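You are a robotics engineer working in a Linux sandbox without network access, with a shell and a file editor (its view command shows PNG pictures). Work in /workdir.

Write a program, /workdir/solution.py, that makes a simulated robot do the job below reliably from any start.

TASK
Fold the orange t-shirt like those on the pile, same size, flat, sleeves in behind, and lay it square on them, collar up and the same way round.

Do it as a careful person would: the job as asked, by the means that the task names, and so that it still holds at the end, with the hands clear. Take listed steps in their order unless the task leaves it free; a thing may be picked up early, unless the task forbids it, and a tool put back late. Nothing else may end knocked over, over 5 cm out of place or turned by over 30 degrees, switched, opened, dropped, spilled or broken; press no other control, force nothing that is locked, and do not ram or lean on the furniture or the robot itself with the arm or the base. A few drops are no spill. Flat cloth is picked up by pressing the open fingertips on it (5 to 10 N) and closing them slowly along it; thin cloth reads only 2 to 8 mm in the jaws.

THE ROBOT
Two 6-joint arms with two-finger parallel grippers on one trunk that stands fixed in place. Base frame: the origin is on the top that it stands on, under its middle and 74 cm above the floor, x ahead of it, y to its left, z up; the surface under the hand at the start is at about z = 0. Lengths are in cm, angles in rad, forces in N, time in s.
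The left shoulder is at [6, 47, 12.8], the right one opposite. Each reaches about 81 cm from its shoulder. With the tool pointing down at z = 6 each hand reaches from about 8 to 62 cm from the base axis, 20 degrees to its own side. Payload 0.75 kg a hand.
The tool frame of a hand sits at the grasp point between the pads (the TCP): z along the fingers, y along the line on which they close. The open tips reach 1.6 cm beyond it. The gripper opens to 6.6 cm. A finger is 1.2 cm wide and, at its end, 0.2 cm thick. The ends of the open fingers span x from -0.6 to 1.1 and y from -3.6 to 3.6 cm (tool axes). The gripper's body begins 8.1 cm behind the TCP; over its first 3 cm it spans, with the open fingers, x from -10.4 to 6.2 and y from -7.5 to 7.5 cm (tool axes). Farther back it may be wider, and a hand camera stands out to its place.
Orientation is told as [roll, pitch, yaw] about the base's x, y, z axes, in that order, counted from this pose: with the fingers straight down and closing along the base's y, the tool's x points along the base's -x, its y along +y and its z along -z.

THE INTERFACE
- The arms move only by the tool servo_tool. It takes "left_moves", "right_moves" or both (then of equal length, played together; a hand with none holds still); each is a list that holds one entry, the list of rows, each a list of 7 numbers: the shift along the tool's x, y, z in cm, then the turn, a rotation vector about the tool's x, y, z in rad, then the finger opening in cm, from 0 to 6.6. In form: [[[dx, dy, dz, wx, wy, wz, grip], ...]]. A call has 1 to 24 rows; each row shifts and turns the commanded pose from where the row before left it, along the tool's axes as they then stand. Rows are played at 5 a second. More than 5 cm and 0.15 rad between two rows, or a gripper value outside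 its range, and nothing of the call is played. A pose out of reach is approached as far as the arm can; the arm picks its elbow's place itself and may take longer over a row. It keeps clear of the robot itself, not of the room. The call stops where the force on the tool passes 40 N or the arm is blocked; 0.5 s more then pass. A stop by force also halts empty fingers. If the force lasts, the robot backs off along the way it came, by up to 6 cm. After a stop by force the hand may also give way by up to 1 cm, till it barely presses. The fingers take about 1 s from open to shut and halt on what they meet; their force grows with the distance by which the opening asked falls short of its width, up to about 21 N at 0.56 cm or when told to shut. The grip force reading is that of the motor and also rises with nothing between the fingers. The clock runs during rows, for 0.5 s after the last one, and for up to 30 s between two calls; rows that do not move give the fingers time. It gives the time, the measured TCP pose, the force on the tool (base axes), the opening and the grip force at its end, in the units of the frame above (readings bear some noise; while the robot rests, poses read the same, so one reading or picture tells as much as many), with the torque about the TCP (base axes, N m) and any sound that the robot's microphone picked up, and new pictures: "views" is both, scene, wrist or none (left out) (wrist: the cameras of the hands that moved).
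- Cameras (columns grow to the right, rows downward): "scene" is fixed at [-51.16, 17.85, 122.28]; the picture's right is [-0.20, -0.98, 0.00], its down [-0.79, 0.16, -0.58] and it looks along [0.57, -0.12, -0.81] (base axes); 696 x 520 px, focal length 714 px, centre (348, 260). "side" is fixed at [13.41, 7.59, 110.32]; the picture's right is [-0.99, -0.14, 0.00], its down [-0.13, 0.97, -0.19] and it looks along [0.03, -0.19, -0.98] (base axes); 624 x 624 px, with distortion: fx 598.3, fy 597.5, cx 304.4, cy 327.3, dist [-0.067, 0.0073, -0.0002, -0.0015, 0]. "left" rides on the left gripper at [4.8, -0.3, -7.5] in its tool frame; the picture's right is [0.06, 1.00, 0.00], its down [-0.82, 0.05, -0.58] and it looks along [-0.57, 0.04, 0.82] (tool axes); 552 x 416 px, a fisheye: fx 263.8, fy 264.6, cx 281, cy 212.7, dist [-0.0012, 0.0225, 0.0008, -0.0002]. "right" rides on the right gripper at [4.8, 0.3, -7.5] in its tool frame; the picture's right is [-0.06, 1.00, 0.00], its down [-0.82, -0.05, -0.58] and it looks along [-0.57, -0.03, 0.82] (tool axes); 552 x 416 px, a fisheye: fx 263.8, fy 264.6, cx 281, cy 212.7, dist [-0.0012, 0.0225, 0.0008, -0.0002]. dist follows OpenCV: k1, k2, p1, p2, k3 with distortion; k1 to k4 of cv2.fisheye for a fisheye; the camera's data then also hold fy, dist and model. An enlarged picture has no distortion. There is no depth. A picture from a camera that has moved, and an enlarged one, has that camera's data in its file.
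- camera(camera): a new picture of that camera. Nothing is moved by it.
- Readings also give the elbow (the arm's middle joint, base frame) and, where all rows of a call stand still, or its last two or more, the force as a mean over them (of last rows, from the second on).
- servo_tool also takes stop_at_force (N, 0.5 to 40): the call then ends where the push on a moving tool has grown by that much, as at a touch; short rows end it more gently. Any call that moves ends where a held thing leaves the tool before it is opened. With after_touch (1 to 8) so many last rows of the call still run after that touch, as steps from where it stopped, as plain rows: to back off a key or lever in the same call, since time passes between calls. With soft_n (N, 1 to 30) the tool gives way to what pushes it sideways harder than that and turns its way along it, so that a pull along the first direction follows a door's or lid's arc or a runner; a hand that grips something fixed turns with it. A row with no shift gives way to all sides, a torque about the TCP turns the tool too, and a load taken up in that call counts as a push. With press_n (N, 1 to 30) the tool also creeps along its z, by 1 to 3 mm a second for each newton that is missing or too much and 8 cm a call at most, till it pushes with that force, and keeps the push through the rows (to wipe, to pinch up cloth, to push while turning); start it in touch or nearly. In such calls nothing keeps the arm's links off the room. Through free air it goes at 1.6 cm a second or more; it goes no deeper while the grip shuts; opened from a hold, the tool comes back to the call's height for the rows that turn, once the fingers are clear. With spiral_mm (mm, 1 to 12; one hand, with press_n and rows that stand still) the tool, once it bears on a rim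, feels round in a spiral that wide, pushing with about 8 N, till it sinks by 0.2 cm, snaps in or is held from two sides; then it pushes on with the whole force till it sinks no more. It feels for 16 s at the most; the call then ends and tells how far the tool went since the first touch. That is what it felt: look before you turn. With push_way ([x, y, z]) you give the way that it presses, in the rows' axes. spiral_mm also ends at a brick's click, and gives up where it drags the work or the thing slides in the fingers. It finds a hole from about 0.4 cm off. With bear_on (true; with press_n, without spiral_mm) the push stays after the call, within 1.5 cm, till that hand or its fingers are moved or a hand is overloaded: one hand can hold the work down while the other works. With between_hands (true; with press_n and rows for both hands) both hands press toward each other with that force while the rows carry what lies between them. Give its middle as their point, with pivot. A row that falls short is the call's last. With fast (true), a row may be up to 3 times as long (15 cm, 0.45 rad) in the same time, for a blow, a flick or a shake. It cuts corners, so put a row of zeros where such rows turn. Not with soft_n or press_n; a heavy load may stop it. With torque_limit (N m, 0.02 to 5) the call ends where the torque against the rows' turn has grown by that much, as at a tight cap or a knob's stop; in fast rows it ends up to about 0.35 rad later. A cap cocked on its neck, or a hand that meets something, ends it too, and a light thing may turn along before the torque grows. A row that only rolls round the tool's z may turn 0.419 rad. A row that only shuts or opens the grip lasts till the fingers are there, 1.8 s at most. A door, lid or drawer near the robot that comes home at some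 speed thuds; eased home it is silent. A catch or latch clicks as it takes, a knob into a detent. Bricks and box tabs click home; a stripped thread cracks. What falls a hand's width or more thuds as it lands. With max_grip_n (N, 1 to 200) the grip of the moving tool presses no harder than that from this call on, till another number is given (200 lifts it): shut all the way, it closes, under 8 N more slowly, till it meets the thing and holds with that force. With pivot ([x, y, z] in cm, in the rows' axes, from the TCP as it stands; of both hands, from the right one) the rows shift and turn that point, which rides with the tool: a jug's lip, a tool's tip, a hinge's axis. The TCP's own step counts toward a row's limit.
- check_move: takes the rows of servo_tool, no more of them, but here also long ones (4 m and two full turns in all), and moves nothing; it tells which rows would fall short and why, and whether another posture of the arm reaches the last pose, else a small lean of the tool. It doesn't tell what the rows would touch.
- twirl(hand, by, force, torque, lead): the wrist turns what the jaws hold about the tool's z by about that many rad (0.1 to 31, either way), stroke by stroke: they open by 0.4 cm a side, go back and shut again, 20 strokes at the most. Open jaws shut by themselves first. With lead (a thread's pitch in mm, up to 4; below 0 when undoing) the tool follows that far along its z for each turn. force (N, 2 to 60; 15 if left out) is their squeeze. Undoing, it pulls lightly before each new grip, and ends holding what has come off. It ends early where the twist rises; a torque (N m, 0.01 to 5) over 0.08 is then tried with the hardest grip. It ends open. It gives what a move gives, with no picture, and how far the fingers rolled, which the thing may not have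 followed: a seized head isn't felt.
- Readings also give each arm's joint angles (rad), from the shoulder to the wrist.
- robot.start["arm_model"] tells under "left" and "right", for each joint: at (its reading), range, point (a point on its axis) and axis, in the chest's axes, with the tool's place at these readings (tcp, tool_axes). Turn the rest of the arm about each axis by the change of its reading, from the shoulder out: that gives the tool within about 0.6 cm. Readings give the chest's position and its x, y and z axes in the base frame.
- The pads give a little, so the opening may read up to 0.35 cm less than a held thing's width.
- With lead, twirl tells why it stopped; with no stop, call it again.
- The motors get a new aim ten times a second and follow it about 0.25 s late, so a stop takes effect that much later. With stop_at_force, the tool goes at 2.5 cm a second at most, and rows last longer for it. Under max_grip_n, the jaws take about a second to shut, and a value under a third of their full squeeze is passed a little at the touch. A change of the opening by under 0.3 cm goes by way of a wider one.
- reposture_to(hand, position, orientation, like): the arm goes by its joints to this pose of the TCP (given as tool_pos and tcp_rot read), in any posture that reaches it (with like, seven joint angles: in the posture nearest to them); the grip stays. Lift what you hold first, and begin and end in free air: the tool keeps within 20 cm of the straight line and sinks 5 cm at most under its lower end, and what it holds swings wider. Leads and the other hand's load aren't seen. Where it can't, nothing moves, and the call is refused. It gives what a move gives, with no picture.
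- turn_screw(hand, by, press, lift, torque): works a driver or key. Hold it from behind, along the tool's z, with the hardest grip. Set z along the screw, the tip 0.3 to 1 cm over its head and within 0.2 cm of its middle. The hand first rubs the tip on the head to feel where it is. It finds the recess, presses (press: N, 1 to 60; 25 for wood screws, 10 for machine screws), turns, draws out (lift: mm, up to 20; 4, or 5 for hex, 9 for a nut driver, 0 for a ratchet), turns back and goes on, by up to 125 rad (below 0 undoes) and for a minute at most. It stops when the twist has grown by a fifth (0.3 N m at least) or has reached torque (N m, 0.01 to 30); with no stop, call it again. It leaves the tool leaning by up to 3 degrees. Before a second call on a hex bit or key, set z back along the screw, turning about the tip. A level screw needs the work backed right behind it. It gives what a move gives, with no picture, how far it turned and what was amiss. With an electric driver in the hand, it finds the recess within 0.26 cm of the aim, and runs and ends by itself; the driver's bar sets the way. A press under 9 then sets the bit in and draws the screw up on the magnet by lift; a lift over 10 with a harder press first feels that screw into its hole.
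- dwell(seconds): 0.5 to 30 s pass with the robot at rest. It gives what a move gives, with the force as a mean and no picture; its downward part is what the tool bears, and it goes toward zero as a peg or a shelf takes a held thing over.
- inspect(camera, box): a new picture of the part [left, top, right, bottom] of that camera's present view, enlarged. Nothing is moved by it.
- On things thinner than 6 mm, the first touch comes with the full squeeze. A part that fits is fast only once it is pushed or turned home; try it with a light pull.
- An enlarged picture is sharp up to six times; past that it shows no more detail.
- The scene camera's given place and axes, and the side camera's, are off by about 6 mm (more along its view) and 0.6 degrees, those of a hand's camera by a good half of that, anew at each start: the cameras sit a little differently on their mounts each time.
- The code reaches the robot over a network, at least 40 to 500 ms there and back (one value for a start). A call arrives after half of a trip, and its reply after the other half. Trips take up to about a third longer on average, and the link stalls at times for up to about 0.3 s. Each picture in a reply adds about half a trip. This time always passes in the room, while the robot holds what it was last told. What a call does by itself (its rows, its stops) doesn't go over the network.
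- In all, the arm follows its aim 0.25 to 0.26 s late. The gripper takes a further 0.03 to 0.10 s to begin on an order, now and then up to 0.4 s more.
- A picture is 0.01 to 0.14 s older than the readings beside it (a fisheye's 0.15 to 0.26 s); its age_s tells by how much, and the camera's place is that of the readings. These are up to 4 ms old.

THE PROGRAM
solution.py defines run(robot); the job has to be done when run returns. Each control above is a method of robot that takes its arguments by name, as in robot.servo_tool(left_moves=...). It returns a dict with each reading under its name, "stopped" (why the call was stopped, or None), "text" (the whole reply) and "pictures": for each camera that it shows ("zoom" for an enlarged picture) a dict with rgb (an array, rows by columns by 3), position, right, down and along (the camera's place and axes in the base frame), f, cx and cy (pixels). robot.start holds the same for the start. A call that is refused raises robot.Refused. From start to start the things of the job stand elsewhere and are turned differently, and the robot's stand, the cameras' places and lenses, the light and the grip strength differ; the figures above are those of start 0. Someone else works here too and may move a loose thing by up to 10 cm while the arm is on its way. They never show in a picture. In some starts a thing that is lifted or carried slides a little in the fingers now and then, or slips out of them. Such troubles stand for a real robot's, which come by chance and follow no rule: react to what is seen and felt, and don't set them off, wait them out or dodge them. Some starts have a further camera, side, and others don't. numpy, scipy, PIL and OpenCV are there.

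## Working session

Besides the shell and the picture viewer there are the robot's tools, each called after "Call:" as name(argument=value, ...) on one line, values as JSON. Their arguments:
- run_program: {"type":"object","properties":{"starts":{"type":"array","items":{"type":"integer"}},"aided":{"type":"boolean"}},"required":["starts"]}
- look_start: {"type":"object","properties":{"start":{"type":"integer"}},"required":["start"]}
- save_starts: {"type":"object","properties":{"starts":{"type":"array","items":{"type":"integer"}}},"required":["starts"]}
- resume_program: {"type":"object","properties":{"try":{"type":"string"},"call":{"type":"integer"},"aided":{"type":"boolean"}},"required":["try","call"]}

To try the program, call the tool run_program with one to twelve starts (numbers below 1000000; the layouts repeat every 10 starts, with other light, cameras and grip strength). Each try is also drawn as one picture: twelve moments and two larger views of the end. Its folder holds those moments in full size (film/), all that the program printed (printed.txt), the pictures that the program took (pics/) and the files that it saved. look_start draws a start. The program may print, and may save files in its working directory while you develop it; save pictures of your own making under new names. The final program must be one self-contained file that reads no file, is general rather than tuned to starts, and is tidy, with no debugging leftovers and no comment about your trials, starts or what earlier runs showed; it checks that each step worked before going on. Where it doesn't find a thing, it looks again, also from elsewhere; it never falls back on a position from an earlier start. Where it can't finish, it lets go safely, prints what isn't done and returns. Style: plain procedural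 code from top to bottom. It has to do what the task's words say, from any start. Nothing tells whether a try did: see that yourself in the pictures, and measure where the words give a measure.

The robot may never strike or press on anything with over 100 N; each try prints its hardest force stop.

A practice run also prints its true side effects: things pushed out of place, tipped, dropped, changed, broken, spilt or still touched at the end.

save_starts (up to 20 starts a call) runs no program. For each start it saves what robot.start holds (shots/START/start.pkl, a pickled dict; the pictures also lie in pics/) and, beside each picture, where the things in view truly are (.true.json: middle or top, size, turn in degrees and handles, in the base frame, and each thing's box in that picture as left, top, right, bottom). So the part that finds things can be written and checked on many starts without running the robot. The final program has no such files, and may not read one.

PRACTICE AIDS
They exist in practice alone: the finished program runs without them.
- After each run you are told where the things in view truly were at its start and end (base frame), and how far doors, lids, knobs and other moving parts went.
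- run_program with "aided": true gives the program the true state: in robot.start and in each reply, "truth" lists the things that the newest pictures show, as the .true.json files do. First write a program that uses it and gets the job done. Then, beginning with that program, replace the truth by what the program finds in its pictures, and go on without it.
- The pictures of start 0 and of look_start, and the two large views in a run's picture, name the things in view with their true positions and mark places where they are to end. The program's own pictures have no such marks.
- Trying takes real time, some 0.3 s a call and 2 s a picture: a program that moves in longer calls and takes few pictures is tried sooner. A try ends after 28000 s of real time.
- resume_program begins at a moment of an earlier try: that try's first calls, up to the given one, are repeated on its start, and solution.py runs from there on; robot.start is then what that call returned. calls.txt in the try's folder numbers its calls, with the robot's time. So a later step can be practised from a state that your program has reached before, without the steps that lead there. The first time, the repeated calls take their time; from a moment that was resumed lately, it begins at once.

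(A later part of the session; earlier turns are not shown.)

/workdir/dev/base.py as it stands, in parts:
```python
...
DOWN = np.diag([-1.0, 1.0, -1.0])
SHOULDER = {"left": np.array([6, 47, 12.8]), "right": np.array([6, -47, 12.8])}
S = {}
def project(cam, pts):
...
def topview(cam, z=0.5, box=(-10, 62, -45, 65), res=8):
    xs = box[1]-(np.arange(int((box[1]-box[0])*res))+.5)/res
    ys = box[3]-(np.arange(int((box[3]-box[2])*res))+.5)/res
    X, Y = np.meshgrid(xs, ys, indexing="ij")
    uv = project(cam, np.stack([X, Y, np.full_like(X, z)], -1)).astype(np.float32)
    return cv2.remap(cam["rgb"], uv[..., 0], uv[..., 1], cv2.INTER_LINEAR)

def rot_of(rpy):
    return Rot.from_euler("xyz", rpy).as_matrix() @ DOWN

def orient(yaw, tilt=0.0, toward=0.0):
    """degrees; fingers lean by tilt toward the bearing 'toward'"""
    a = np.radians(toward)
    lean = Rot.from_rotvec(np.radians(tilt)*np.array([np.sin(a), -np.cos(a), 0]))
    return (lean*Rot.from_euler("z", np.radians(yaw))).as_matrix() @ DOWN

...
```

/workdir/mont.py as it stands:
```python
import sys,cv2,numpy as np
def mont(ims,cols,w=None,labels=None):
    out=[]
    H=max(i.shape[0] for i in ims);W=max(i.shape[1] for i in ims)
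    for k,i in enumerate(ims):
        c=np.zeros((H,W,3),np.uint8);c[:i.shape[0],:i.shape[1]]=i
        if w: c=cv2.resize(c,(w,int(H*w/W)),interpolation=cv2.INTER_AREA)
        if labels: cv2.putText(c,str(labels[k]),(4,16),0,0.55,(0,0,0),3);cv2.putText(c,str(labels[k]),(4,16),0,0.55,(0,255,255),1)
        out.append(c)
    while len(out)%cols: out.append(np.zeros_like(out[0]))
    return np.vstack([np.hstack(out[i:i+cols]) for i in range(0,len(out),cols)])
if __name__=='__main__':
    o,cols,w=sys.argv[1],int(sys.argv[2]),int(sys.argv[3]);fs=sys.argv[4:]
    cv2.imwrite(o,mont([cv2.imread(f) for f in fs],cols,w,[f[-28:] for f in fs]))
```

View /workdir/v/a.png

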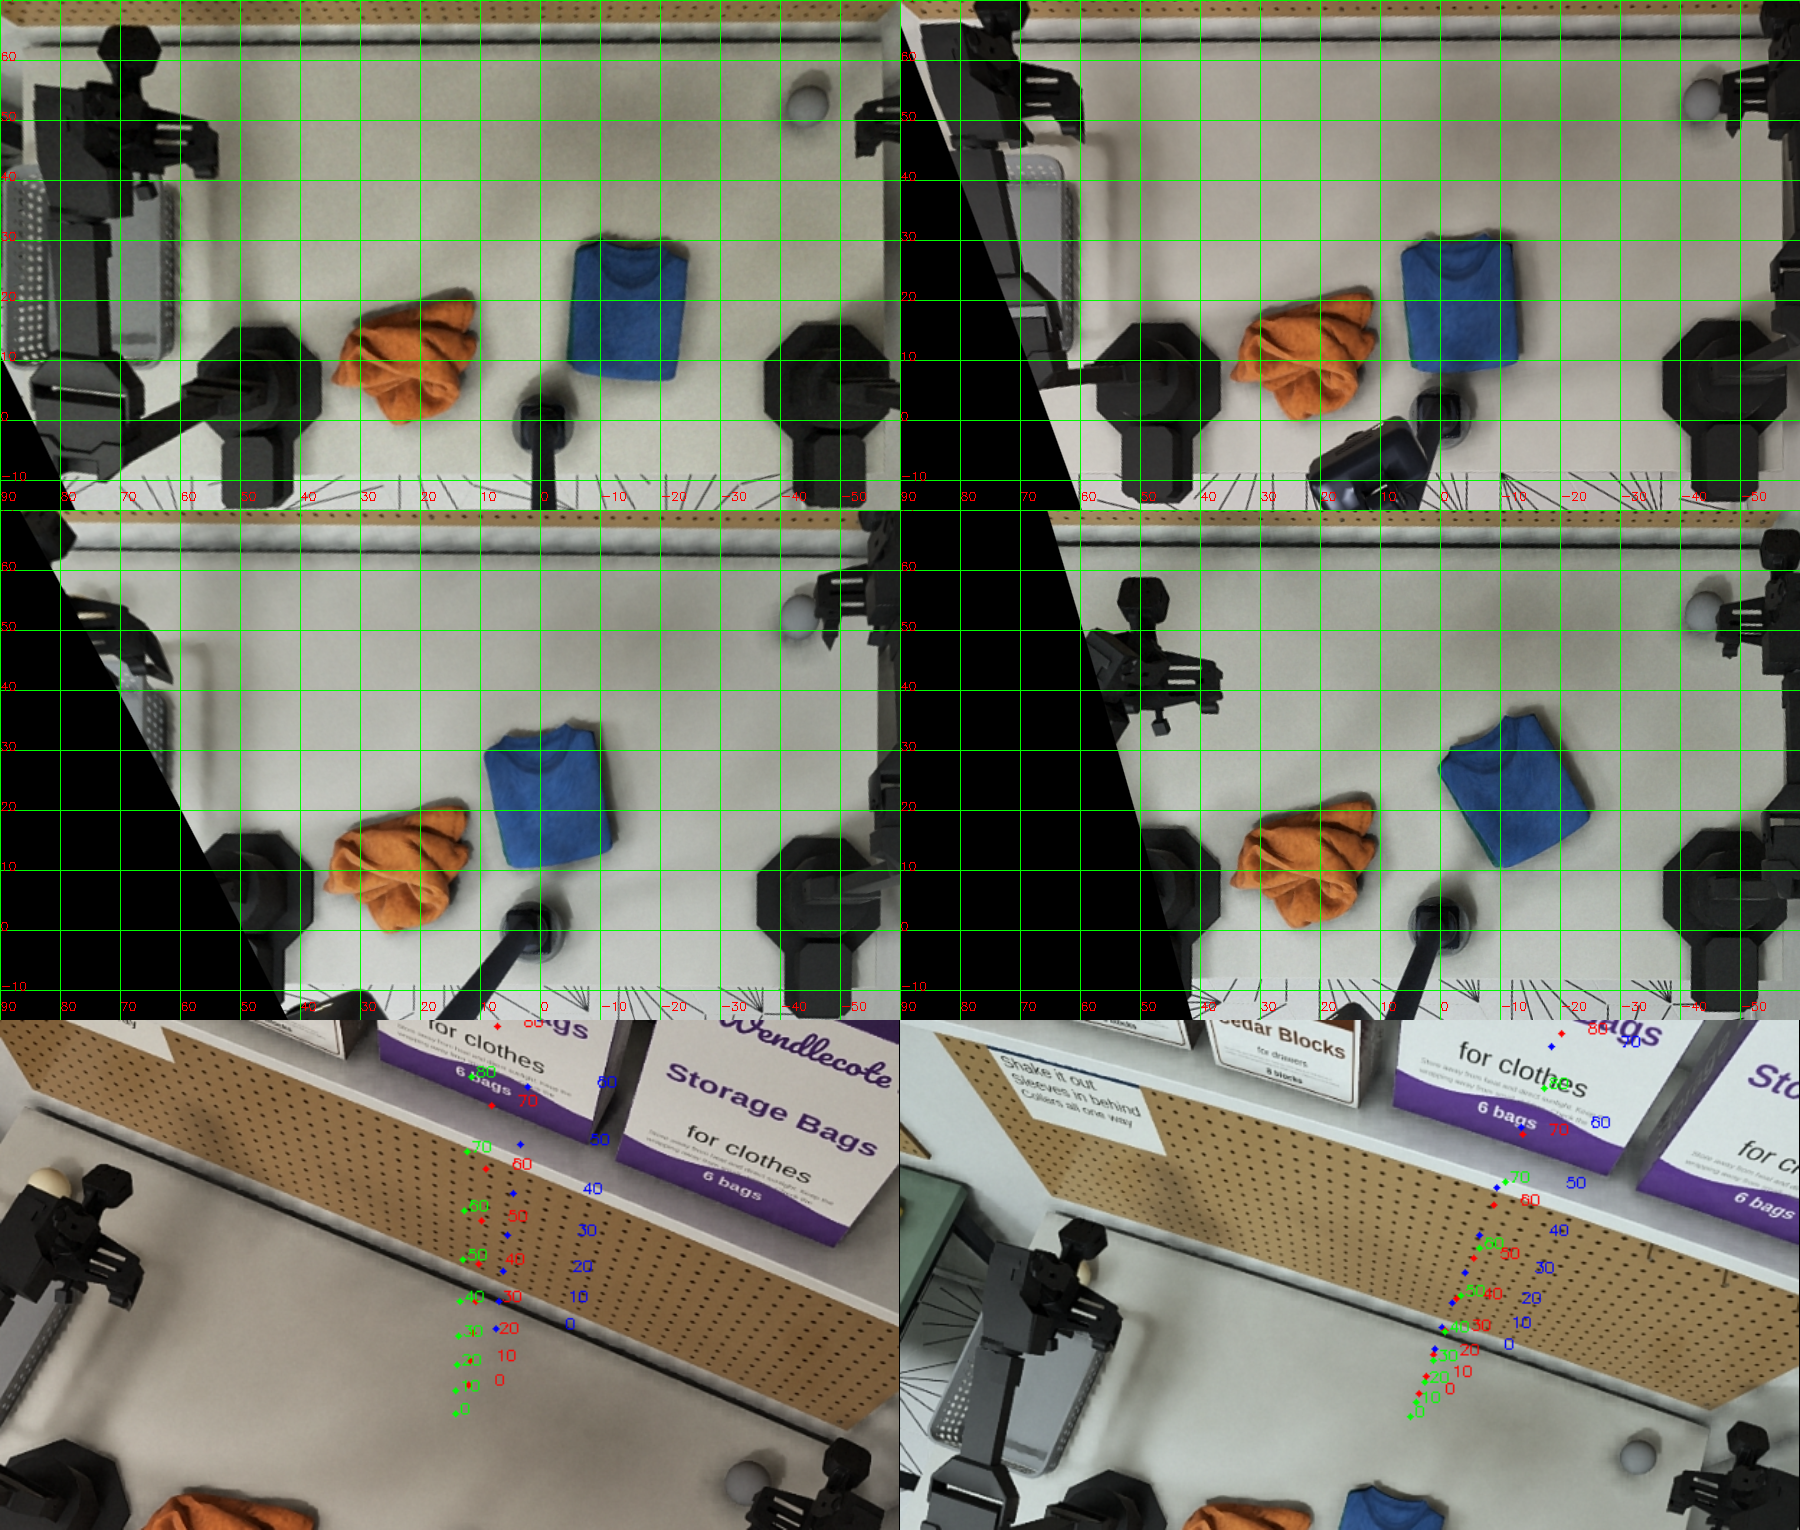

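```bash
cd /workdir; python - <<'E'
s=open('dev/base.py').read()
s=s[:s.index("def orient")]
s+='''
OTHER={"left":"right","right":"left"}
LOG=[]
def bearing(h, p):
    return np.degrees(np.arctan2(p[1]-SHOULDER[h][1], p[0]-SHOULDER[h][0]))

def least_lean(h, p):
    r, z = np.hypot(*(np.array(p[:2])-SHOULDER[h][:2])), p[2]-SHOULDER[h][2]
    lean = np.radians(np.arange(-30, 120, 0.25))
    wr, wz = r-21.6*np.sin(lean), z+21.6*np.cos(lean)
    d = np.hypot(wr, wz)
    fore = np.arctan2(wr, wz)+np.arccos(np.clip((d*d+30.0**2-30.6**2)/(60*d), -1, 1))
    ok = (d < 58) & (np.pi-lean-fore < 2.1)
    return float(np.degrees(lean[np.argmax(ok)] if ok.any() else lean[np.argmin(d)]))

def pose(h, s):
    """s = tip x, y, z, yaw, lean, grip"""
    a = np.radians(bearing(h, s))
    lean = np.radians(max(s[4], least_lean(h, s)))
    R = (Rot.from_rotvec(lean*np.array([np.sin(a), -np.cos(a), 0]))*Rot.from_euler("z", s[3], degrees=True)).as_matrix() @ DOWN
    return np.array(s[:3])-1.6*R[:, 2], R

def state_of(h, p, R, grip):
    tip = p+1.6*R[:, 2]
    b = bearing(h, tip); a = np.radians(b)
    lean = np.arctan2(R[:2, 2] @ [np.cos(a), np.sin(a)], -R[2, 2])
    U = Rot.from_rotvec(-lean*np.array([np.sin(a), -np.cos(a), 0])).as_matrix() @ R
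    yaw = np.degrees(np.arctan2(-U[0, 1], U[1, 1]))
    return np.array([*tip, b+(yaw-b+180) % 360-180, np.degrees(lean), grip])

def sync(h):
    r=S["last"]
    S["cmd"][h]=(np.array(r[h+"_tool_pos"])-np.array(r[h+"_ft_force"])/10, rot_of(r[h+"_tcp_rot"]) if h not in S["cmd"] else S["cmd"][h][1])

def begin(robot):
    S["robot"] = robot; S["last"] = robot.start; S["t0"] = time.time(); S["n"] = 0; S["cmd"]={}
    print("wall",time.strftime("%X"))
    for h in SHOULDER:
        sync(h)
        S[h] = state_of(h,*S["cmd"][h],robot.start[h+"_finger_gap"] if robot.start[h+"_grasp_force"] < 3 else 0.0)
        if S[h][4]<least_lean(h,S[h])+3: S[h][4]=0

def log(r, hands, tag=""):
    LOG.append((tag,dict(S["cmd"]),{k:v for k,v in r.items() if k!="pictures"})); pickle.dump(LOG,open("log.pkl","wb"))
    extra=[l for l in r["text"].split("\\n") if not l.startswith(("left_","right_","chest","clock","left joints","right joints","pictures"))]
    if extra: print("  TEXT",extra)
    for h in hands:
        e = Rot.from_matrix(rot_of(r[h+"_tcp_rot"]) @ S["cmd"][h][1].T).as_rotvec()
        print(f"[{time.time()-S['t0']:.0f}s {r['clock']}] {tag} {h[0]} {np.round(S[h],1).tolist()} err {np.round(np.array(r[h+'_tool_pos'])-S['cmd'][h][0],1).tolist()} {np.degrees(np.linalg.norm(e)):.0f} F {r[h+'_ft_force']} gap {r[h+'_finger_gap']}")

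def at(p=None, z=None, yaw=None, lean=None, grip=None):
    p = [None]*3 if p is None else list(p)+[None]
    return [p[0], p[1], p[2] if z is None else z, yaw, lean, grip]

def move(left=None, right=None, step=4.5, hold=0, minrows=1, tag="", **kw):
    paths = {h: p for h, p in (("left", left), ("right", right)) if p is not None}
    paths = {h: (p if isinstance(p[0], list) else [p]) for h, p in paths.items()}
    rows = {h: [] for h in paths}
    turn = 0.43 if kw.get("fast") else 0.145
    for i in range(max(len(p) for p in paths.values())):
        goal = {h: np.array([a if b is None else b for a, b in zip(S[h], p[min(i, len(p)-1)])], float) for h, p in paths.items()}
        for n in range(max(minrows,int(max(np.linalg.norm((goal[h]-S[h])[:3]) for h in paths)/step)), 200):
            part = {}
            for h in paths:
                p, R = S["cmd"][h]
                p0, R0 = pose(h, S[h])
                dp, dw = p-p0, Rot.from_matrix(R @ R0.T).as_rotvec()
                part[h] = []
                for t in np.arange(1, n+1)/n:
                    s = S[h]+t*(goal[h]-S[h])
                    p1, R1 = pose(h, s)
                    p1, R1 = p1+(1-t)*dp, Rot.from_rotvec((1-t)*dw).as_matrix() @ R1
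                    part[h].append([*(R.T @ (p1-p)), *Rot.from_matrix(R.T @ R1).as_rotvec(), np.clip(s[5], 0, 6.6)])
                    p, R = p1, R1
            a = np.vstack(list(part.values()))
            if np.linalg.norm(a[:, :3], axis=1).max() <= step and np.linalg.norm(a[:, 3:6], axis=1).max() <= turn: break
        for h in paths:
            rows[h] += part[h]; S[h] = goal[h]; S["cmd"][h] = pose(h, goal[h])
    for h in paths:
        rows[h] += [[0]*6+[np.clip(S[h][5],0,6.6)]]*hold
    for i in range(0, len(rows[h]), 24):
        r = S["robot"].servo_tool(**{h+"_moves": [[[float(x) for x in row] for row in rows[h][i:i+24]]] for h in paths}, **kw)
        if r["stopped"]: break
    S["last"] = r
    log(r, paths, tag)
    if r["stopped"] or "press_n" in kw:
        for h in paths: sync(h)
    return r

def snap(name, cams=("scene", "side")):
    out = {"pictures": {}, "last": {k: v for k, v in S["last"].items() if k != "pictures"}}
    for c in cams:
        if c=="zoom":
            uv=project(S["robot"].start["pictures"]["side"],[[x,y,0] for x in (12,60) for y in (-25,45)])
            r=S["robot"].inspect(camera="side",box=[int(x) for x in np.clip([*uv.min(0),*uv.max(0)],0,623)])
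        else: r = S["robot"].camera(camera=c)
        out["pictures"].update(r["pictures"])
        for t in (r.get("truth") or []):
            if t["name"].startswith("orange"): out["truth"] = t
    t=out.get("truth",{})
    print(f"[{time.time()-S['t0']:.0f}s] snap", name, t.get("own_corners"), t.get("neck"), t.get("lies_open"), t.get("top_z"))
    pickle.dump(out, open(f"s{S['n']:02d}_{name}.pkl", "wb")); S["n"] += 1
    return out

def pinch(gap=4.0,z=0,above=7,**spots):
    """spots: hand=(x,y,yaw)"""
    move(**{h:[at(p[:2],z+above,p[2],0,gap),at(z=z+1.5),at(z=z-0.2)] for h,p in spots.items()},tag="down")
    r=S["last"]
    move(**{h:[at(z=S[h][2]-np.clip((9-r[h+"_ft_force"][2])/10,0,1))]+[at(grip=g) for g in np.linspace(gap,0,6)[1:]] for h in spots},hold=2,tag="pinch")

def release(*hands,up=8,gap=3):
    move(**{h:[at(grip=gap),at(),at(z=S[h][2]+2),at(z=S[h][2]+up)] for h in hands},tag="release")

def park():
    move(left=at([28,47,25],None,0,0),right=at([28,-42,25],None,0,0),tag="park")
'''
open('dev/base.py','w').write(s)
E
cat > dev/e3.py <<'E'
def run(robot):
    begin(robot)
    key=round(float(robot.start["pictures"]["scene"]["position"][0]))
    print(robot.check_move(left_moves=[[[-50,0,0,0,0,0,3]]])["text"][:600])
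    for a,b in (([45,20,10],[45,-15,10]),([30,30,30],[25,-25,30]),([50,35,20],[40,10,10]),([25,0,20],[35,-30,10]),([35,15,45],[35,-15,45]),([25,25,15],[45,-20,15])):
        move(left=at(a,None,bearing("left",a)+np.random.uniform(-40,40)),right=at(b,None,bearing("right",b)),tag="free")
    pinch(left=(18.5,14.5,-45),gap=5)
    move(left=[at([22,15,22]),at([38,2,50]),at([45,-2,44]),at([45,0,40]),at([45,12,20]),at([45,34,5],None,-30)],step=3.5)
    t=snap("laid",("zoom",))["truth"]
    k=2 if key==-20 else 1
    p=np.array(t["own_corners"][k]); p[:2]+=1.5*(S["left"][:2]-p[:2])/np.linalg.norm(S["left"][:2]-p[:2])
    d=np.linalg.norm(S["left"][:2]-p[:2])/2; print("half",d)
    pinch(right=(p[0],p[1],60))
    move(left=[at([44,30,20]),at([40,d,42],None,-70)],right=[at([44,30-2*d+2,20]),at([40,-d,42],None,70)])
    snap("spread")
    if key==-20:
        move(left=[at([28,d+14,36]),at([26,d+14,26]),at([38,d+8,8]),at([52,d,2])],right=[at([28,-d+14,36]),at([26,-d+14,26]),at([38,-d+8,8]),at([52,-d,2])],step=3)
    else:
        move(left=[at([52,d,30]),at([54,d,22]),at([46,d,8]),at([36,d,2])],right=[at([52,-d,30]),at([54,-d,22]),at([46,-d,8]),at([36,-d,2])],step=3)
    release("left","right"); park()
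    snap("flat",("zoom","scene"))
E
cat dev/base.py dev/e3.py > solution.py
```

```text
(no output)
```

Call:
run_program(starts=[1,2,4], aided=true)

```text
start 1: the program ran to its end; ended at 60 s after 23 calls; force stops 0; side effects: none; picture: runs/005_start1/film.png
truly, at the start (base frame, cm): orange t-shirt middle [11.1, 21.4, 2.6], its own corners (two of the hem, then the upper outer ends) [[12.9, 20.7, 0.1], [9.5, 26.5, 0.1], [7.3, 30.1, 0.5], [17.8, 14.1, 0.1]], the middle of its top edge [11.1, 32.9, 0.1], 24% lying open; wool dryer ball middle [51.4, -43.0, 3.3], turned -94.0 degrees; folded blue t-shirt middle [22.7, -12.1, 3.1], turned -59.0 degrees; folded teal t-shirt middle [23.3, -11.6, 1.0], turned -62.0 degrees
truly, at the end (base frame, cm): orange t-shirt middle [42.1, 2.0, 1.2], its own corners (two of the hem, then the upper outer ends) [[46.1, -10.8, 0.2], [35.7, -12.6, 0.6], [32.1, 1.4, 0.1], [53.1, 13.9, 0.4]], the middle of its top edge [34.7, 17.0, 0.7], 51% lying open; wool dryer ball middle [51.4, -43.0, 3.3], turned -94.0 degrees; shirt basket middle [25.4, 72.0, 3.8], turned 0.0 degrees; folded blue t-shirt middle [22.7, -12.1, 3.1], turned -59.0 degrees; folded teal t-shirt middle [23.3, -11.6, 1.0], turned -62.0 degrees; wool dryer ball middle [50.4, 73.0, 3.3], turned -93.0 degrees
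free l [25.0, 0.0, 20.0, -44.1, -1.0, 6.6] err [-0.0, 0.0, -0.5] 1 F [-4.4, 11.4, -4.5] gap 6.6
[10s 11.5] free r [35.0, -30.0, 10.0, 30.4, -1.1, 6.6] err [0.6, 0.2, -0.3] 1 F [6.3, 4.2, -0.1] gap 6.6
[15s 15.6] free l [35.0, 15.0, 45.0, -61.5, -1.0, 6.6] err [0.1, -0.5, -1.0] 2 F [-1.3, -0.9, -3.8] gap 6.6
[15s 15.6] free r [35.0, -15.0, 45.0, 47.8, -1.1, 6.6] err [0.3, 0.3, -0.4] 1 F [6.2, 5.6, 10.1] gap 6.6
[19s 19.4] free l [25.0, 25.0, 15.0, -34.1, -1.0, 6.6] err [0.3, 0.0, -0.2] 0 F [4.7, -4.7, 2.2] gap 6.6
[19s 19.4] free r [45.0, -20.0, 15.0, 34.7, -1.1, 6.6] err [0.1, 0.2, 0.5] 1 F [1.4, 0.8, 3.6] gap 6.6
[28s 21.7] down l [18.5, 14.5, -0.2, -45.0, 0.0, 5.0] err [0.5, -0.3, 0.6] 1 F [-0.3, 1.4, 13.4] gap 4.99
[91s 25.0] pinch l [18.5, 14.5, -0.2, -45.0, 0.0, 0.0] err [0.2, -0.6, 0.6] 1 F [-0.7, -3.9, 9.5] gap 0.57
[263s 35.0]  l [45.0, 34.0, 5.0, -30.0, 0.0, 0.0] err [-0.1, -0.2, -0.6] 1 F [8.4, -3.7, -1.9] gap 0.55
[270s] snap laid [[47.3, 9.0, 3.4], [33.5, 1.7, 0.2], [41.9, 8.6, 0.1], [43.9, 34.4, 4.3]] [48.1, 17.7, 2.6] 0.3 6.9
half 12.044236983892397
[319s 38.7] down r [42.1, 10.1, -0.2, 60.0, 0.0, 4.0] err [0.5, 0.2, 1.2] 1 F [-7.2, -11.2, 9.7] gap 4.0
  TEXT ['stopped in row 4 (right hand): the held thing left the tool; the commanded pose is now the measured one']
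[350s 41.1] pinch r [42.1, 10.1, -0.2, 60.0, 0.0, 0.0] err [0.7, 0.4, 1.4] 2 F [1.0, 3.0, 3.2] gap 1.63
[383s 45.1]  l [40.0, 12.0, 42.0, -70.0, 0.0, 0.0] err [0.7, -0.4, -1.5] 3 F [1.2, -1.9, -0.4] gap 0.55
[383s 45.1]  r [40.0, -12.0, 42.0, 70.0, 0.0, 0.0] err [-1.2, -0.6, -0.5] 2 F [6.6, 8.2, 7.0] gap 0.6
[392s] snap spread [[41.3, -11.3, 34.9], [34.7, -18.0, 25.8], [37.5, -7.0, 6.5], [40.4, 12.2, 40.1]] [43.0, 8.5, 20.0] 0.14 44.3
[454s 53.0]  l [52.0, 12.0, 2.0, -70.0, 0.0, 0.0] err [-0.7, -0.1, -0.7] 1 F [-10.8, 7.4, 0.2] gap 0.55
[454s 53.0]  r [52.0, -12.0, 2.0, 70.0, 0.0, 0.0] err [-0.3, 0.4, 0.7] 2 F [-7.9, -5.5, 1.1] gap 0.44
[468s 55.3] release l [52.0, 12.0, 10.0, -70.0, 0.0, 3.0] err [-0.4, -0.2, -2.3] 3 F [1.3, -0.7, -4.0] gap 2.97
[468s 55.3] release r [52.0, -12.0, 10.0, 70.0, 0.0, 3.0] err [-0.4, 0.4, -0.7] 1 F [7.1, 5.8, -1.1] gap 3.04
[474s 59.0] park l [28.0, 47.0, 25.0, 0.0, 0.0, 3.0] err [0.2, -0.2, -0.2] 1 F [4.8, -1.9, 2.4] gap 2.97
[474s 59.0] park r [28.0, -42.0, 25.0, 0.0, 0.0, 3.0] err [-0.7, -0.1, -0.9] 3 F [4.3, 1.7, 3.4] gap 3.04
[476s] snap flat [[46.1, -10.8, 0.2], [35.7, -12.6, 0.6], [32.1, 1.4, 0.1], [53.1, 13.9, 0.4]] [34.7, 17.0, 0.7] 0.51 4.2

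start 2: the program ran to its end; ended at 56 s after 22 calls; force stops 0; side effects: none; picture: runs/005_start2/film.png
truly, at the start (base frame, cm): orange t-shirt middle [11.1, 21.4, 2.6], its own corners (two of the hem, then the upper outer ends) [[12.9, 20.7, 0.1], [9.5, 26.5, 0.1], [7.3, 30.1, 0.5], [17.8, 14.1, 0.1]], the middle of its top edge [11.1, 32.9, 0.1], 24% lying open; wool dryer ball middle [51.4, -43.0, 3.3], turned -94.0 degrees; shirt basket middle [25.4, 72.0, 3.8], turned 0.0 degrees; folded blue t-shirt middle [18.6, -14.0, 3.1], turned -95.0 degrees; folded teal t-shirt middle [19.6, -14.2, 1.0], turned -98.0 degrees; wool dryer ball middle [50.4, 73.0, 3.3], turned -93.0 degrees
truly, at the end (base frame, cm): orange t-shirt middle [42.7, 4.7, 1.2], its own corners (two of the hem, then the upper outer ends) [[52.7, 1.3, 2.5], [36.9, -20.1, 0.9], [50.1, -3.9, 0.1], [37.0, 21.1, 2.5]], the middle of its top edge [50.7, 18.4, 0.6], 47% lying open; wool dryer ball middle [51.4, -43.0, 3.3], turned -94.0 degrees; shirt basket middle [25.4, 72.0, 3.8], turned 0.0 degrees; folded blue t-shirt middle [18.6, -14.0, 3.1], turned -95.0 degrees; folded teal t-shirt middle [19.6, -14.2, 1.0], turned -98.0 degrees; wool dryer ball middle [50.4, 73.0, 3.3], turned -93.0 degrees
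[7s 7.1] free r [40.0, 10.0, 10.0, 59.2, -1.1, 6.6] err [0.4, -0.8, -0.5] 2 F [-5.1, -9.4, -1.4] gap 6.6
[10s 10.4] free l [25.0, 0.0, 20.0, -86.2, -1.1, 6.6] err [-0.1, 0.0, -0.6] 1 F [-3.7, 9.6, -3.6] gap 6.6
[10s 10.4] free r [35.0, -30.0, 10.0, 30.4, -1.1, 6.6] err [0.1, 0.2, -0.4] 1 F [6.2, 4.0, -0.9] gap 6.6
[14s 14.2] free l [35.0, 15.0, 45.0, -39.9, -1.1, 6.6] err [-0.1, -0.7, -0.6] 2 F [2.8, -3.9, 4.0] gap 6.6
[14s 14.2] free r [35.0, -15.0, 45.0, 47.8, -1.1, 6.6] err [0.3, 0.3, -0.7] 1 F [6.0, 5.0, 6.9] gap 6.6
[17s 17.6] free l [25.0, 25.0, 15.0, -37.1, -1.1, 6.6] err [0.4, -0.3, 0.1] 1 F [4.8, -4.8, 1.3] gap 6.6
[17s 17.6] free r [45.0, -20.0, 15.0, 34.7, -1.1, 6.6] err [0.1, 0.1, 0.3] 1 F [0.8, 1.3, 2.7] gap 6.6
[24s 19.6] down l [18.5, 14.5, -0.2, -45.0, 0.0, 5.0] err [0.5, -0.4, 0.6] 1 F [0.2, 1.0, 11.7] gap 5.0
[94s 23.7] pinch l [18.5, 14.5, -0.2, -45.0, 0.0, 0.0] err [0.2, -0.7, 0.6] 1 F [-0.8, -1.3, 9.1] gap 0.44
[232s 33.0]  l [45.0, 34.0, 5.0, -30.0, 0.0, 0.0] err [-0.2, -0.0, -0.6] 1 F [7.8, -4.0, -1.5] gap 0.43
[233s] snap laid [[47.5, 15.5, 0.1], [38.5, -4.5, 0.2], [41.0, 4.8, 0.1], [44.0, 34.5, 4.2]] [43.1, 19.6, 0.9] 0.31 7.6
half 18.772423005354636
[258s 35.3] down r [38.7, -3.0, -0.2, 60.0, 0.0, 4.0] err [0.4, -0.2, 0.4] 1 F [0.1, 1.4, 3.0] gap 4.04
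[304s 38.6] pinch r [38.7, -3.0, -0.8, 60.0, 0.0, 0.0] err [0.4, 0.1, 0.8] 1 F [-1.1, -0.6, 8.1] gap 0.24
[341s 42.3]  l [40.0, 18.8, 42.0, -70.0, 0.0, 0.0] err [0.3, -0.2, -0.9] 2 F [5.5, -5.1, 4.7] gap 0.43
[341s 42.3]  r [40.0, -18.8, 42.0, 70.0, 0.0, 0.0] err [-0.0, 0.7, -0.8] 1 F [7.2, 6.8, 7.8] gap 0.23
[344s] snap spread [[41.8, -0.8, 23.2], [40.8, -19.8, 40.2], [41.0, -4.2, 9.0], [40.2, 19.1, 40.7]] [43.0, 16.8, 21.7] 0.18 44.2
[376s 46.8]  l [36.0, 18.8, 2.0, -70.0, 0.0, 0.0] err [0.3, 0.3, -0.4] 1 F [6.6, -5.5, -0.7] gap 0.43
[376s 46.8]  r [36.0, -18.8, 2.0, 70.0, 0.0, 0.0] err [0.4, -0.2, -0.8] 1 F [6.4, 5.4, -1.7] gap 0.23
[412s 53.6] release l [36.0, 18.8, 10.0, -70.0, 0.0, 3.0] err [0.1, 0.4, -1.3] 2 F [-0.3, 0.0, -4.1] gap 3.02
[412s 53.6] release r [36.0, -18.8, 10.0, 70.0, 0.0, 3.0] err [-0.1, -0.5, -1.3] 2 F [-0.4, 0.7, -2.8] gap 3.02
[419s 56.0] park l [28.0, 47.0, 25.0, 0.0, 0.0, 3.0] err [-0.1, -0.4, -0.3] 1 F [-0.3, 0.4, -3.9] gap 3.02
[419s 56.0] park r [28.0, -42.0, 25.0, 0.0, 0.0, 3.0] err [-0.1, -0.0, -0.3] 1 F [-0.3, 0.2, -2.6] gap 3.02
[421s] snap flat [[52.7, 1.3, 2.5], [36.9, -20.1, 0.9], [50.1, -3.9, 0.1], [37.0, 21.1, 2.5]] [50.7, 18.4, 0.6] 0.47 5.6

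start 4: the program ran to its end; ended at 57 s after 22 calls; force stops 0; side effects: none; picture: runs/005_start4/film.png
truly, at the start (base frame, cm): orange t-shirt middle [11.1, 21.4, 2.6], its own corners (two of the hem, then the upper outer ends) [[12.9, 20.7, 0.1], [9.5, 26.5, 0.1], [7.3, 30.1, 0.5], [17.8, 14.1, 0.1]], the middle of its top edge [11.1, 32.9, 0.1], 24% lying open; wool dryer ball middle [51.4, -43.0, 3.3], turned -94.0 degrees; shirt basket middle [25.4, 72.0, 3.8], turned 0.0 degrees; wool dryer ball middle [50.4, 73.0, 3.3], turned -93.0 degrees; folded blue t-shirt middle [16.3, -16.0, 3.1], turned -95.0 degrees; folded teal t-shirt middle [17.3, -16.2, 1.0], turned -98.0 degrees
truly, at the end (base frame, cm): orange t-shirt middle [42.7, 4.6, 1.1], its own corners (two of the hem, then the upper outer ends) [[49.6, -0.9, 2.2], [35.6, -18.8, 0.2], [52.2, -5.4, 0.1], [37.0, 19.6, 1.9]], the middle of its top edge [51.5, 14.3, 2.2], 49% lying open; wool dryer ball middle [51.4, -43.0, 3.3], turned -94.0 degrees; shirt basket middle [25.4, 72.0, 3.8], turned 0.0 degrees; folded blue t-shirt middle [16.3, -16.0, 3.1], turned -95.0 degrees; folded teal t-shirt middle [17.3, -16.2, 1.0], turned -98.0 degrees; wool dryer ball middle [50.4, 73.0, 3.3], turned -93.0 degrees

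[7s 7.1] free r [40.0, 10.0, 10.0, 59.2, -1.2, 6.6] err [0.4, -0.3, -0.5] 2 F [-3.6, -9.2, -1.0] gap 6.61
[10s 10.3] free l [25.0, 0.0, 20.0, -38.0, -1.0, 6.6] err [-0.3, -0.1, -0.5] 1 F [-4.8, 11.6, -4.0] gap 6.61
[10s 10.3] free r [35.0, -30.0, 10.0, 30.4, -1.2, 6.6] err [0.4, 0.3, 0.0] 1 F [4.9, 4.2, 0.7] gap 6.61
[14s 14.2] free l [35.0, 15.0, 45.0, -31.0, -1.0, 6.6] err [-0.2, -0.6, -0.8] 2 F [3.1, -6.3, 6.3] gap 6.61
[14s 14.2] free r [35.0, -15.0, 45.0, 47.8, -1.2, 6.6] err [0.1, 0.3, -0.6] 1 F [2.3, 2.3, 4.0] gap 6.61
[18s 17.7] free l [25.0, 25.0, 15.0, -32.8, -1.0, 6.6] err [0.4, -0.0, 0.1] 1 F [5.0, -4.9, 0.9] gap 6.61
[18s 17.7] free r [45.0, -20.0, 15.0, 34.7, -1.2, 6.6] err [0.1, 0.3, 0.3] 1 F [0.7, 1.5, 3.6] gap 6.61
[25s 19.7] down l [18.5, 14.5, -0.2, -45.0, 0.0, 5.0] err [0.1, -0.0, 0.4] 1 F [0.0, -0.1, 7.1] gap 4.98
[78s 22.8] pinch l [18.5, 14.5, -0.4, -45.0, 0.0, 0.0] err [0.0, -0.3, 0.6] 1 F [-2.4, 1.4, 11.6] gap 0.72
[214s 32.3]  l [45.0, 34.0, 5.0, -30.0, 0.0, 0.0] err [0.0, 0.0, -0.4] 1 F [7.5, -3.0, -1.5] gap 0.61
[217s] snap laid [[44.9, 9.1, 4.0], [32.2, -0.2, 0.2], [44.0, 5.8, 0.1], [44.9, 34.1, 4.3]] [49.0, 20.3, 2.8] 0.4 7.0
half 17.5084227139148
[242s 35.0] down r [32.7, 1.2, -0.2, 60.0, 0.0, 4.0] err [0.1, 0.1, 0.2] 1 F [0.7, 2.0, 5.4] gap 4.03
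[331s 42.7] pinch r [32.7, 1.2, -0.6, 60.0, 0.0, 0.0] err [0.1, 0.3, 0.5] 1 F [-1.9, -1.2, 7.3] gap 0.87
[363s 46.4]  l [40.0, 17.5, 42.0, -70.0, 0.0, 0.0] err [0.3, -0.3, -1.1] 2 F [4.1, -3.4, 2.4] gap 0.61
[363s 46.4]  r [40.0, -17.5, 42.0, 70.0, 0.0, 0.0] err [0.1, 0.7, -0.9] 1 F [1.4, 1.5, -1.2] gap 0.38
[368s] snap spread [[43.8, -2.9, 26.9], [39.3, -17.6, 40.1], [42.2, -5.9, 10.2], [40.5, 17.3, 40.7]] [44.3, 10.6, 23.3] 0.2 43.9
[400s 51.4]  l [36.0, 17.5, 2.0, -70.0, 0.0, 0.0] err [0.2, 0.4, -0.5] 1 F [5.8, -5.0, -1.6] gap 0.61
[400s 51.4]  r [36.0, -17.5, 2.0, 70.0, 0.0, 0.0] err [0.2, -0.2, -0.6] 1 F [7.2, 5.9, -2.1] gap 0.38
[413s 53.5] release l [36.0, 17.5, 10.0, -70.0, 0.0, 3.0] err [-0.2, 0.5, -1.1] 2 F [-0.4, 0.5, -4.0] gap 3.0
[413s 53.5] release r [36.0, -17.5, 10.0, 70.0, 0.0, 3.0] err [-0.2, -0.6, -0.9] 2 F [-0.8, -1.1, -4.4] gap 2.96
[420s 56.0] park l [28.0, 47.0, 25.0, 0.0, 0.0, 3.0] err [-0.2, 0.1, -0.5] 1 F [-0.5, -0.4, -4.1] gap 3.0
[420s 56.0] park r [28.0, -42.0, 25.0, 0.0, 0.0, 3.0] err [0.1, 0.1, -0.6] 1 F [-0.4, -0.2, -4.8] gap 2.96
[422s] snap flat [[49.6, -0.9, 2.2], [35.6, -18.8, 0.2], [52.2, -5.4, 0.1], [37.0, 19.6, 1.9]] [51.5, 14.3, 2.2] 0.49 5.8
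```

```bash
cd /workdir; grep wall runs/*/printed.txt; ls runs
```

```text
runs/005_start1/printed.txt:wall 21:44:42
runs/005_start2/printed.txt:wall 21:44:42
runs/005_start4/printed.txt:wall 21:44:42
002_start3
003_start1
004_start1
005_start1
005_start2
005_start4
```

```bash
cd /workdir; cat > tv.py <<'E'
import sys,glob; sys.path.insert(0,'dev')
from base import *
from mont import mont
def show(f,box=(10,64,-30,45),res=8,cam=None):
    d=pickle.load(open(f,'rb'));P=d['pictures']
    c=P[cam] if cam in P else P.get('zoom') or P.get('side') or list(P.values())[0]
    im=topview(c,1.0,box,res)[...,::-1].copy()
    t=d.get('truth')
    px=lambda p:(int((box[3]-p[1])*res),int((box[1]-p[0])*res))
    for x in range(-10,70,10):
        for y in range(-60,90,10): cv2.drawMarker(im,px((x,y)),(0,0,0) if y else (0,0,255),0,5)
    if t:
        for p,n in zip(t['own_corners']+[t['neck']],['h0','h1','s2','s3','n']):
            cv2.circle(im,px(p),3,(255,0,255),-1);cv2.putText(im,n,px(p),0,.5,(255,255,255),1)
    return im
if __name__=='__main__':
    cols=int(sys.argv[1]);res=float(sys.argv[2]);fs=sys.argv[3:]
    cv2.imwrite('v/a.png',mont([show(f,res=res) for f in fs],cols,None,[f[5:-4] for f in fs]))
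E
python tv.py 3 8 runs/005*/s00*.pkl runs/005*/s02*.pkl; python mont.py v/b.png 3 600 $(ls runs/005*/pics/*scene.png | grep -v /000 | sed -n '1p;3p;5p'); ls runs/005_start2/pics; python -c "
import cv2,glob;print([cv2.imread(f).shape for f in glob.glob('runs/005*/pics/*zoom.png')])"
```

```text
000_left.json
000_left.png
000_right.json
000_right.png
000_scene.json
000_scene.png
000_side.json
000_side.png
016_zoom.json
016_zoom.png
022_scene.json
022_scene.png
023_side.json
023_side.png
028_zoom.json
028_zoom.png
029_scene.json
029_scene.png
[(624, 624, 3), (624, 624, 3), (624, 624, 3), (624, 624, 3), (624, 624, 3), (624, 624, 3)]
```

View /workdir/v/a.png

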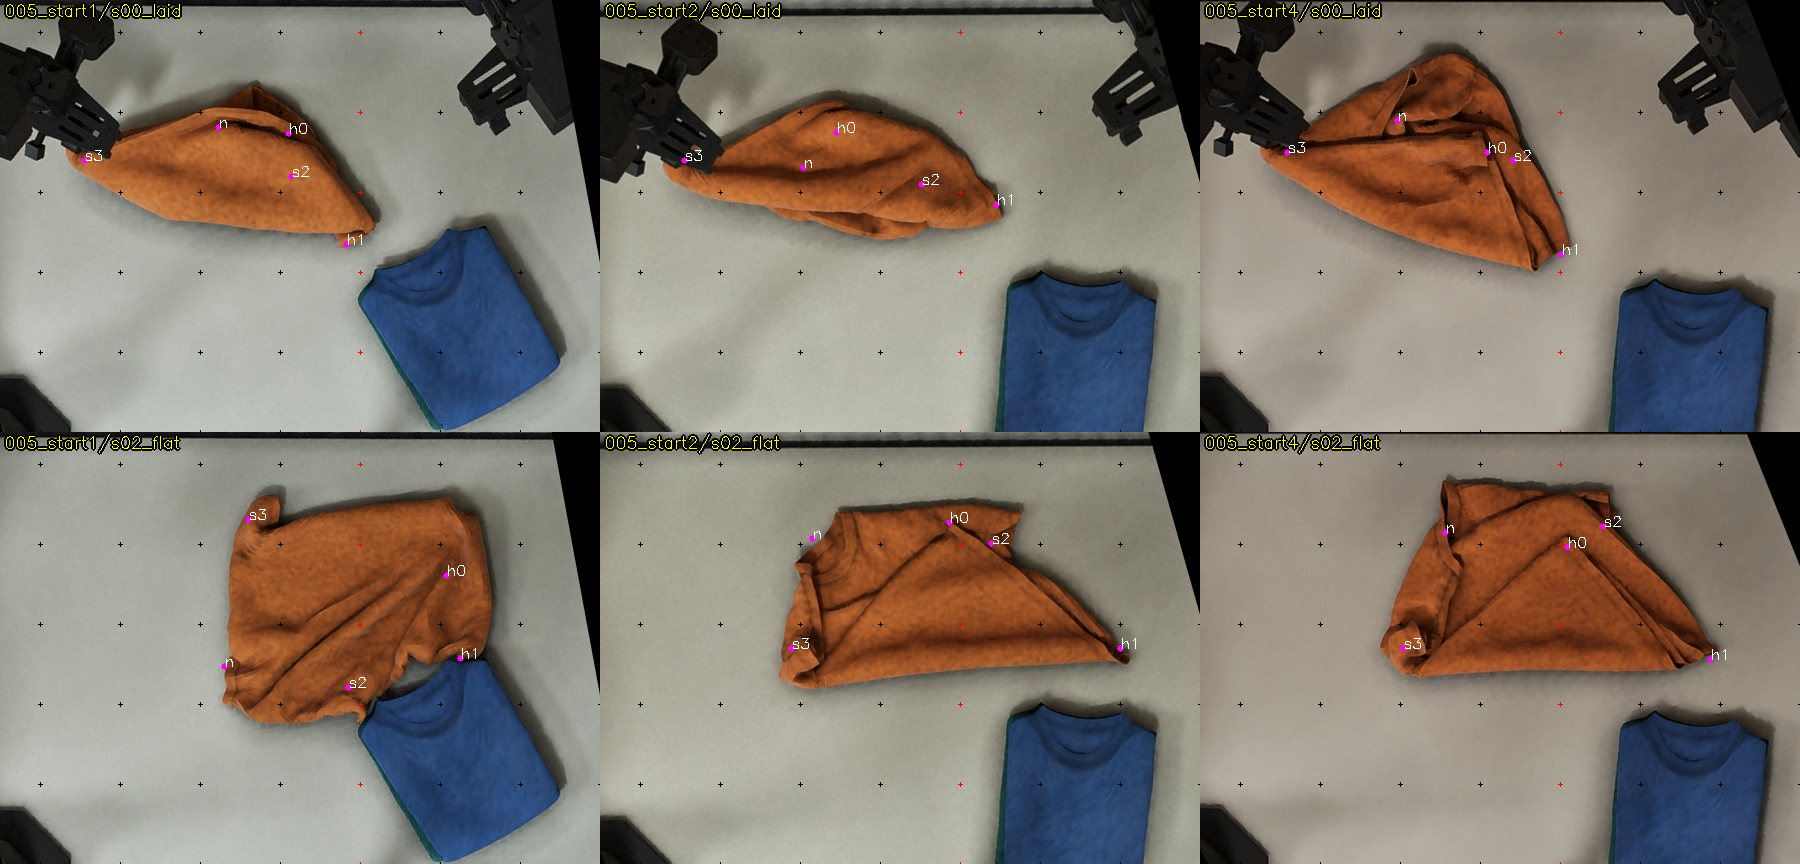

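View /workdir/v/b.png

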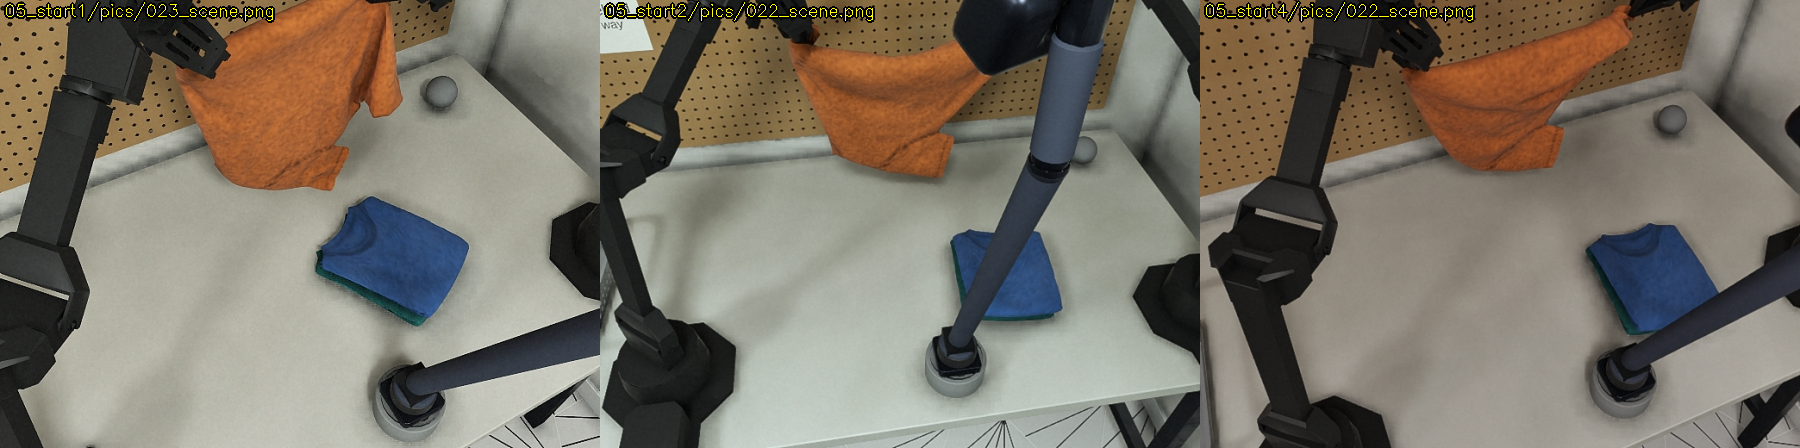

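Call:
save_starts(starts=[20,21,22,23,24,25,26,27,28,29,30,31,32,33,34,35,36,37,38,39])

```text
shots/20: start.pkl, pics/000_scene.true.json, pics/000_right.true.json, pics/000_left.true.json, pics/000_side.true.json
shots/21: start.pkl, pics/000_scene.true.json, pics/000_right.true.json, pics/000_left.true.json, pics/000_side.true.json
shots/22: start.pkl, pics/000_scene.true.json, pics/000_right.true.json, pics/000_left.true.json, pics/000_side.true.json
shots/23: start.pkl, pics/000_scene.true.json, pics/000_right.true.json, pics/000_left.true.json, pics/000_side.true.json
shots/24: start.pkl, pics/000_scene.true.json, pics/000_right.true.json, pics/000_left.true.json, pics/000_side.true.json
shots/25: start.pkl, pics/000_scene.true.json, pics/000_right.true.json, pics/000_left.true.json, pics/000_side.true.json
shots/26: start.pkl, pics/000_scene.true.json, pics/000_right.true.json, pics/000_left.true.json, pics/000_side.true.json
shots/27: start.pkl, pics/000_scene.true.json, pics/000_right.true.json, pics/000_left.true.json, pics/000_side.true.json
shots/28: start.pkl, pics/000_scene.true.json, pics/000_right.true.json, pics/000_left.true.json, pics/000_side.true.json
shots/29: start.pkl, pics/000_scene.true.json, pics/000_right.true.json, pics/000_left.true.json, pics/000_side.true.json
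shots/30: start.pkl, pics/000_scene.true.json, pics/000_right.true.json, pics/000_left.true.json, pics/000_side.true.json
shots/31: start.pkl, pics/000_scene.true.json, pics/000_right.true.json, pics/000_left.true.json, pics/000_side.true.json
shots/32: start.pkl, pics/000_scene.true.json, pics/000_right.true.json, pics/000_left.true.json, pics/000_side.true.json
shots/33: start.pkl, pics/000_scene.true.json, pics/000_right.true.json, pics/000_left.true.json, pics/000_side.true.json
shots/34: start.pkl, pics/000_scene.true.json, pics/000_right.true.json, pics/000_left.true.json, pics/000_side.true.json
shots/35: start.pkl, pics/000_scene.true.json, pics/000_right.true.json, pics/000_left.true.json, pics/000_side.true.json
shots/36: start.pkl, pics/000_scene.true.json, pics/000_right.true.json, pics/000_left.true.json, pics/000_side.true.json
shots/37: start.pkl, pics/000_scene.true.json, pics/000_right.true.json, pics/000_left.true.json, pics/000_side.true.json
shots/38: start.pkl, pics/000_scene.true.json, pics/000_right.true.json, pics/000_left.true.json, pics/000_side.true.json
shots/39: start.pkl, pics/000_scene.true.json, pics/000_right.true.json, pics/000_left.true.json, pics/000_side.true.json
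```

```bash
cd /workdir; head -3 runs/005_start2/printed.txt | cut -c1-500; cat > t.py <<'E'
import sys; sys.path.insert(0,'dev')
from base import *
from mont import mont
ims=[];lab=[]
for s in range(40):
    d=pickle.load(open(f'shots/{s}/start.pkl','rb'))
    for c in ('scene','side'):
        if c in d['pictures']: ims.append(topview(d['pictures'][c],0,(0,64,-35,50),2.2)[...,::-1].copy())
        else: ims.append(np.zeros((10,10,3),np.uint8))
        lab.append(f'{s}')
cv2.imwrite('v/a.png',mont(ims,10,None,lab))
# wrist error from heap centroid
def om(im):
    h=cv2.cvtColor(im,cv2.COLOR_RGB2HSV);return (h[...,0]<16)&(h[...,1]>130)&(h[...,2]>30)
ims=[]
for s in range(12):
    d=pickle.load(open(f'shots/{s}/start.pkl','rb'))
    a=topview(d['pictures']['left'],1,(0,70,-35,70),4);b=topview(d['pictures']['side'],1,(0,70,-35,70),4)
    ims.append((a//2+b//2)[...,::-1].copy())
cv2.imwrite('v/b.png',mont(ims,4,None,list(range(12))))
E
python t.py
```

```text
wall 21:44:42
left hand would fall short: row 1 (row 1: joint 5 at its end (1 is at the shoulder); short by 32.4 cm and 0.0 rad; no clear posture reaches the last pose from here)
[3s 2.6] free l [45.0, 20.0, 10.0, -72.9, -1.1, 6.6] err [0.1, 0.1, -0.2] 1 F [-7.5, 5.5, -1.3] gap 6.6
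```

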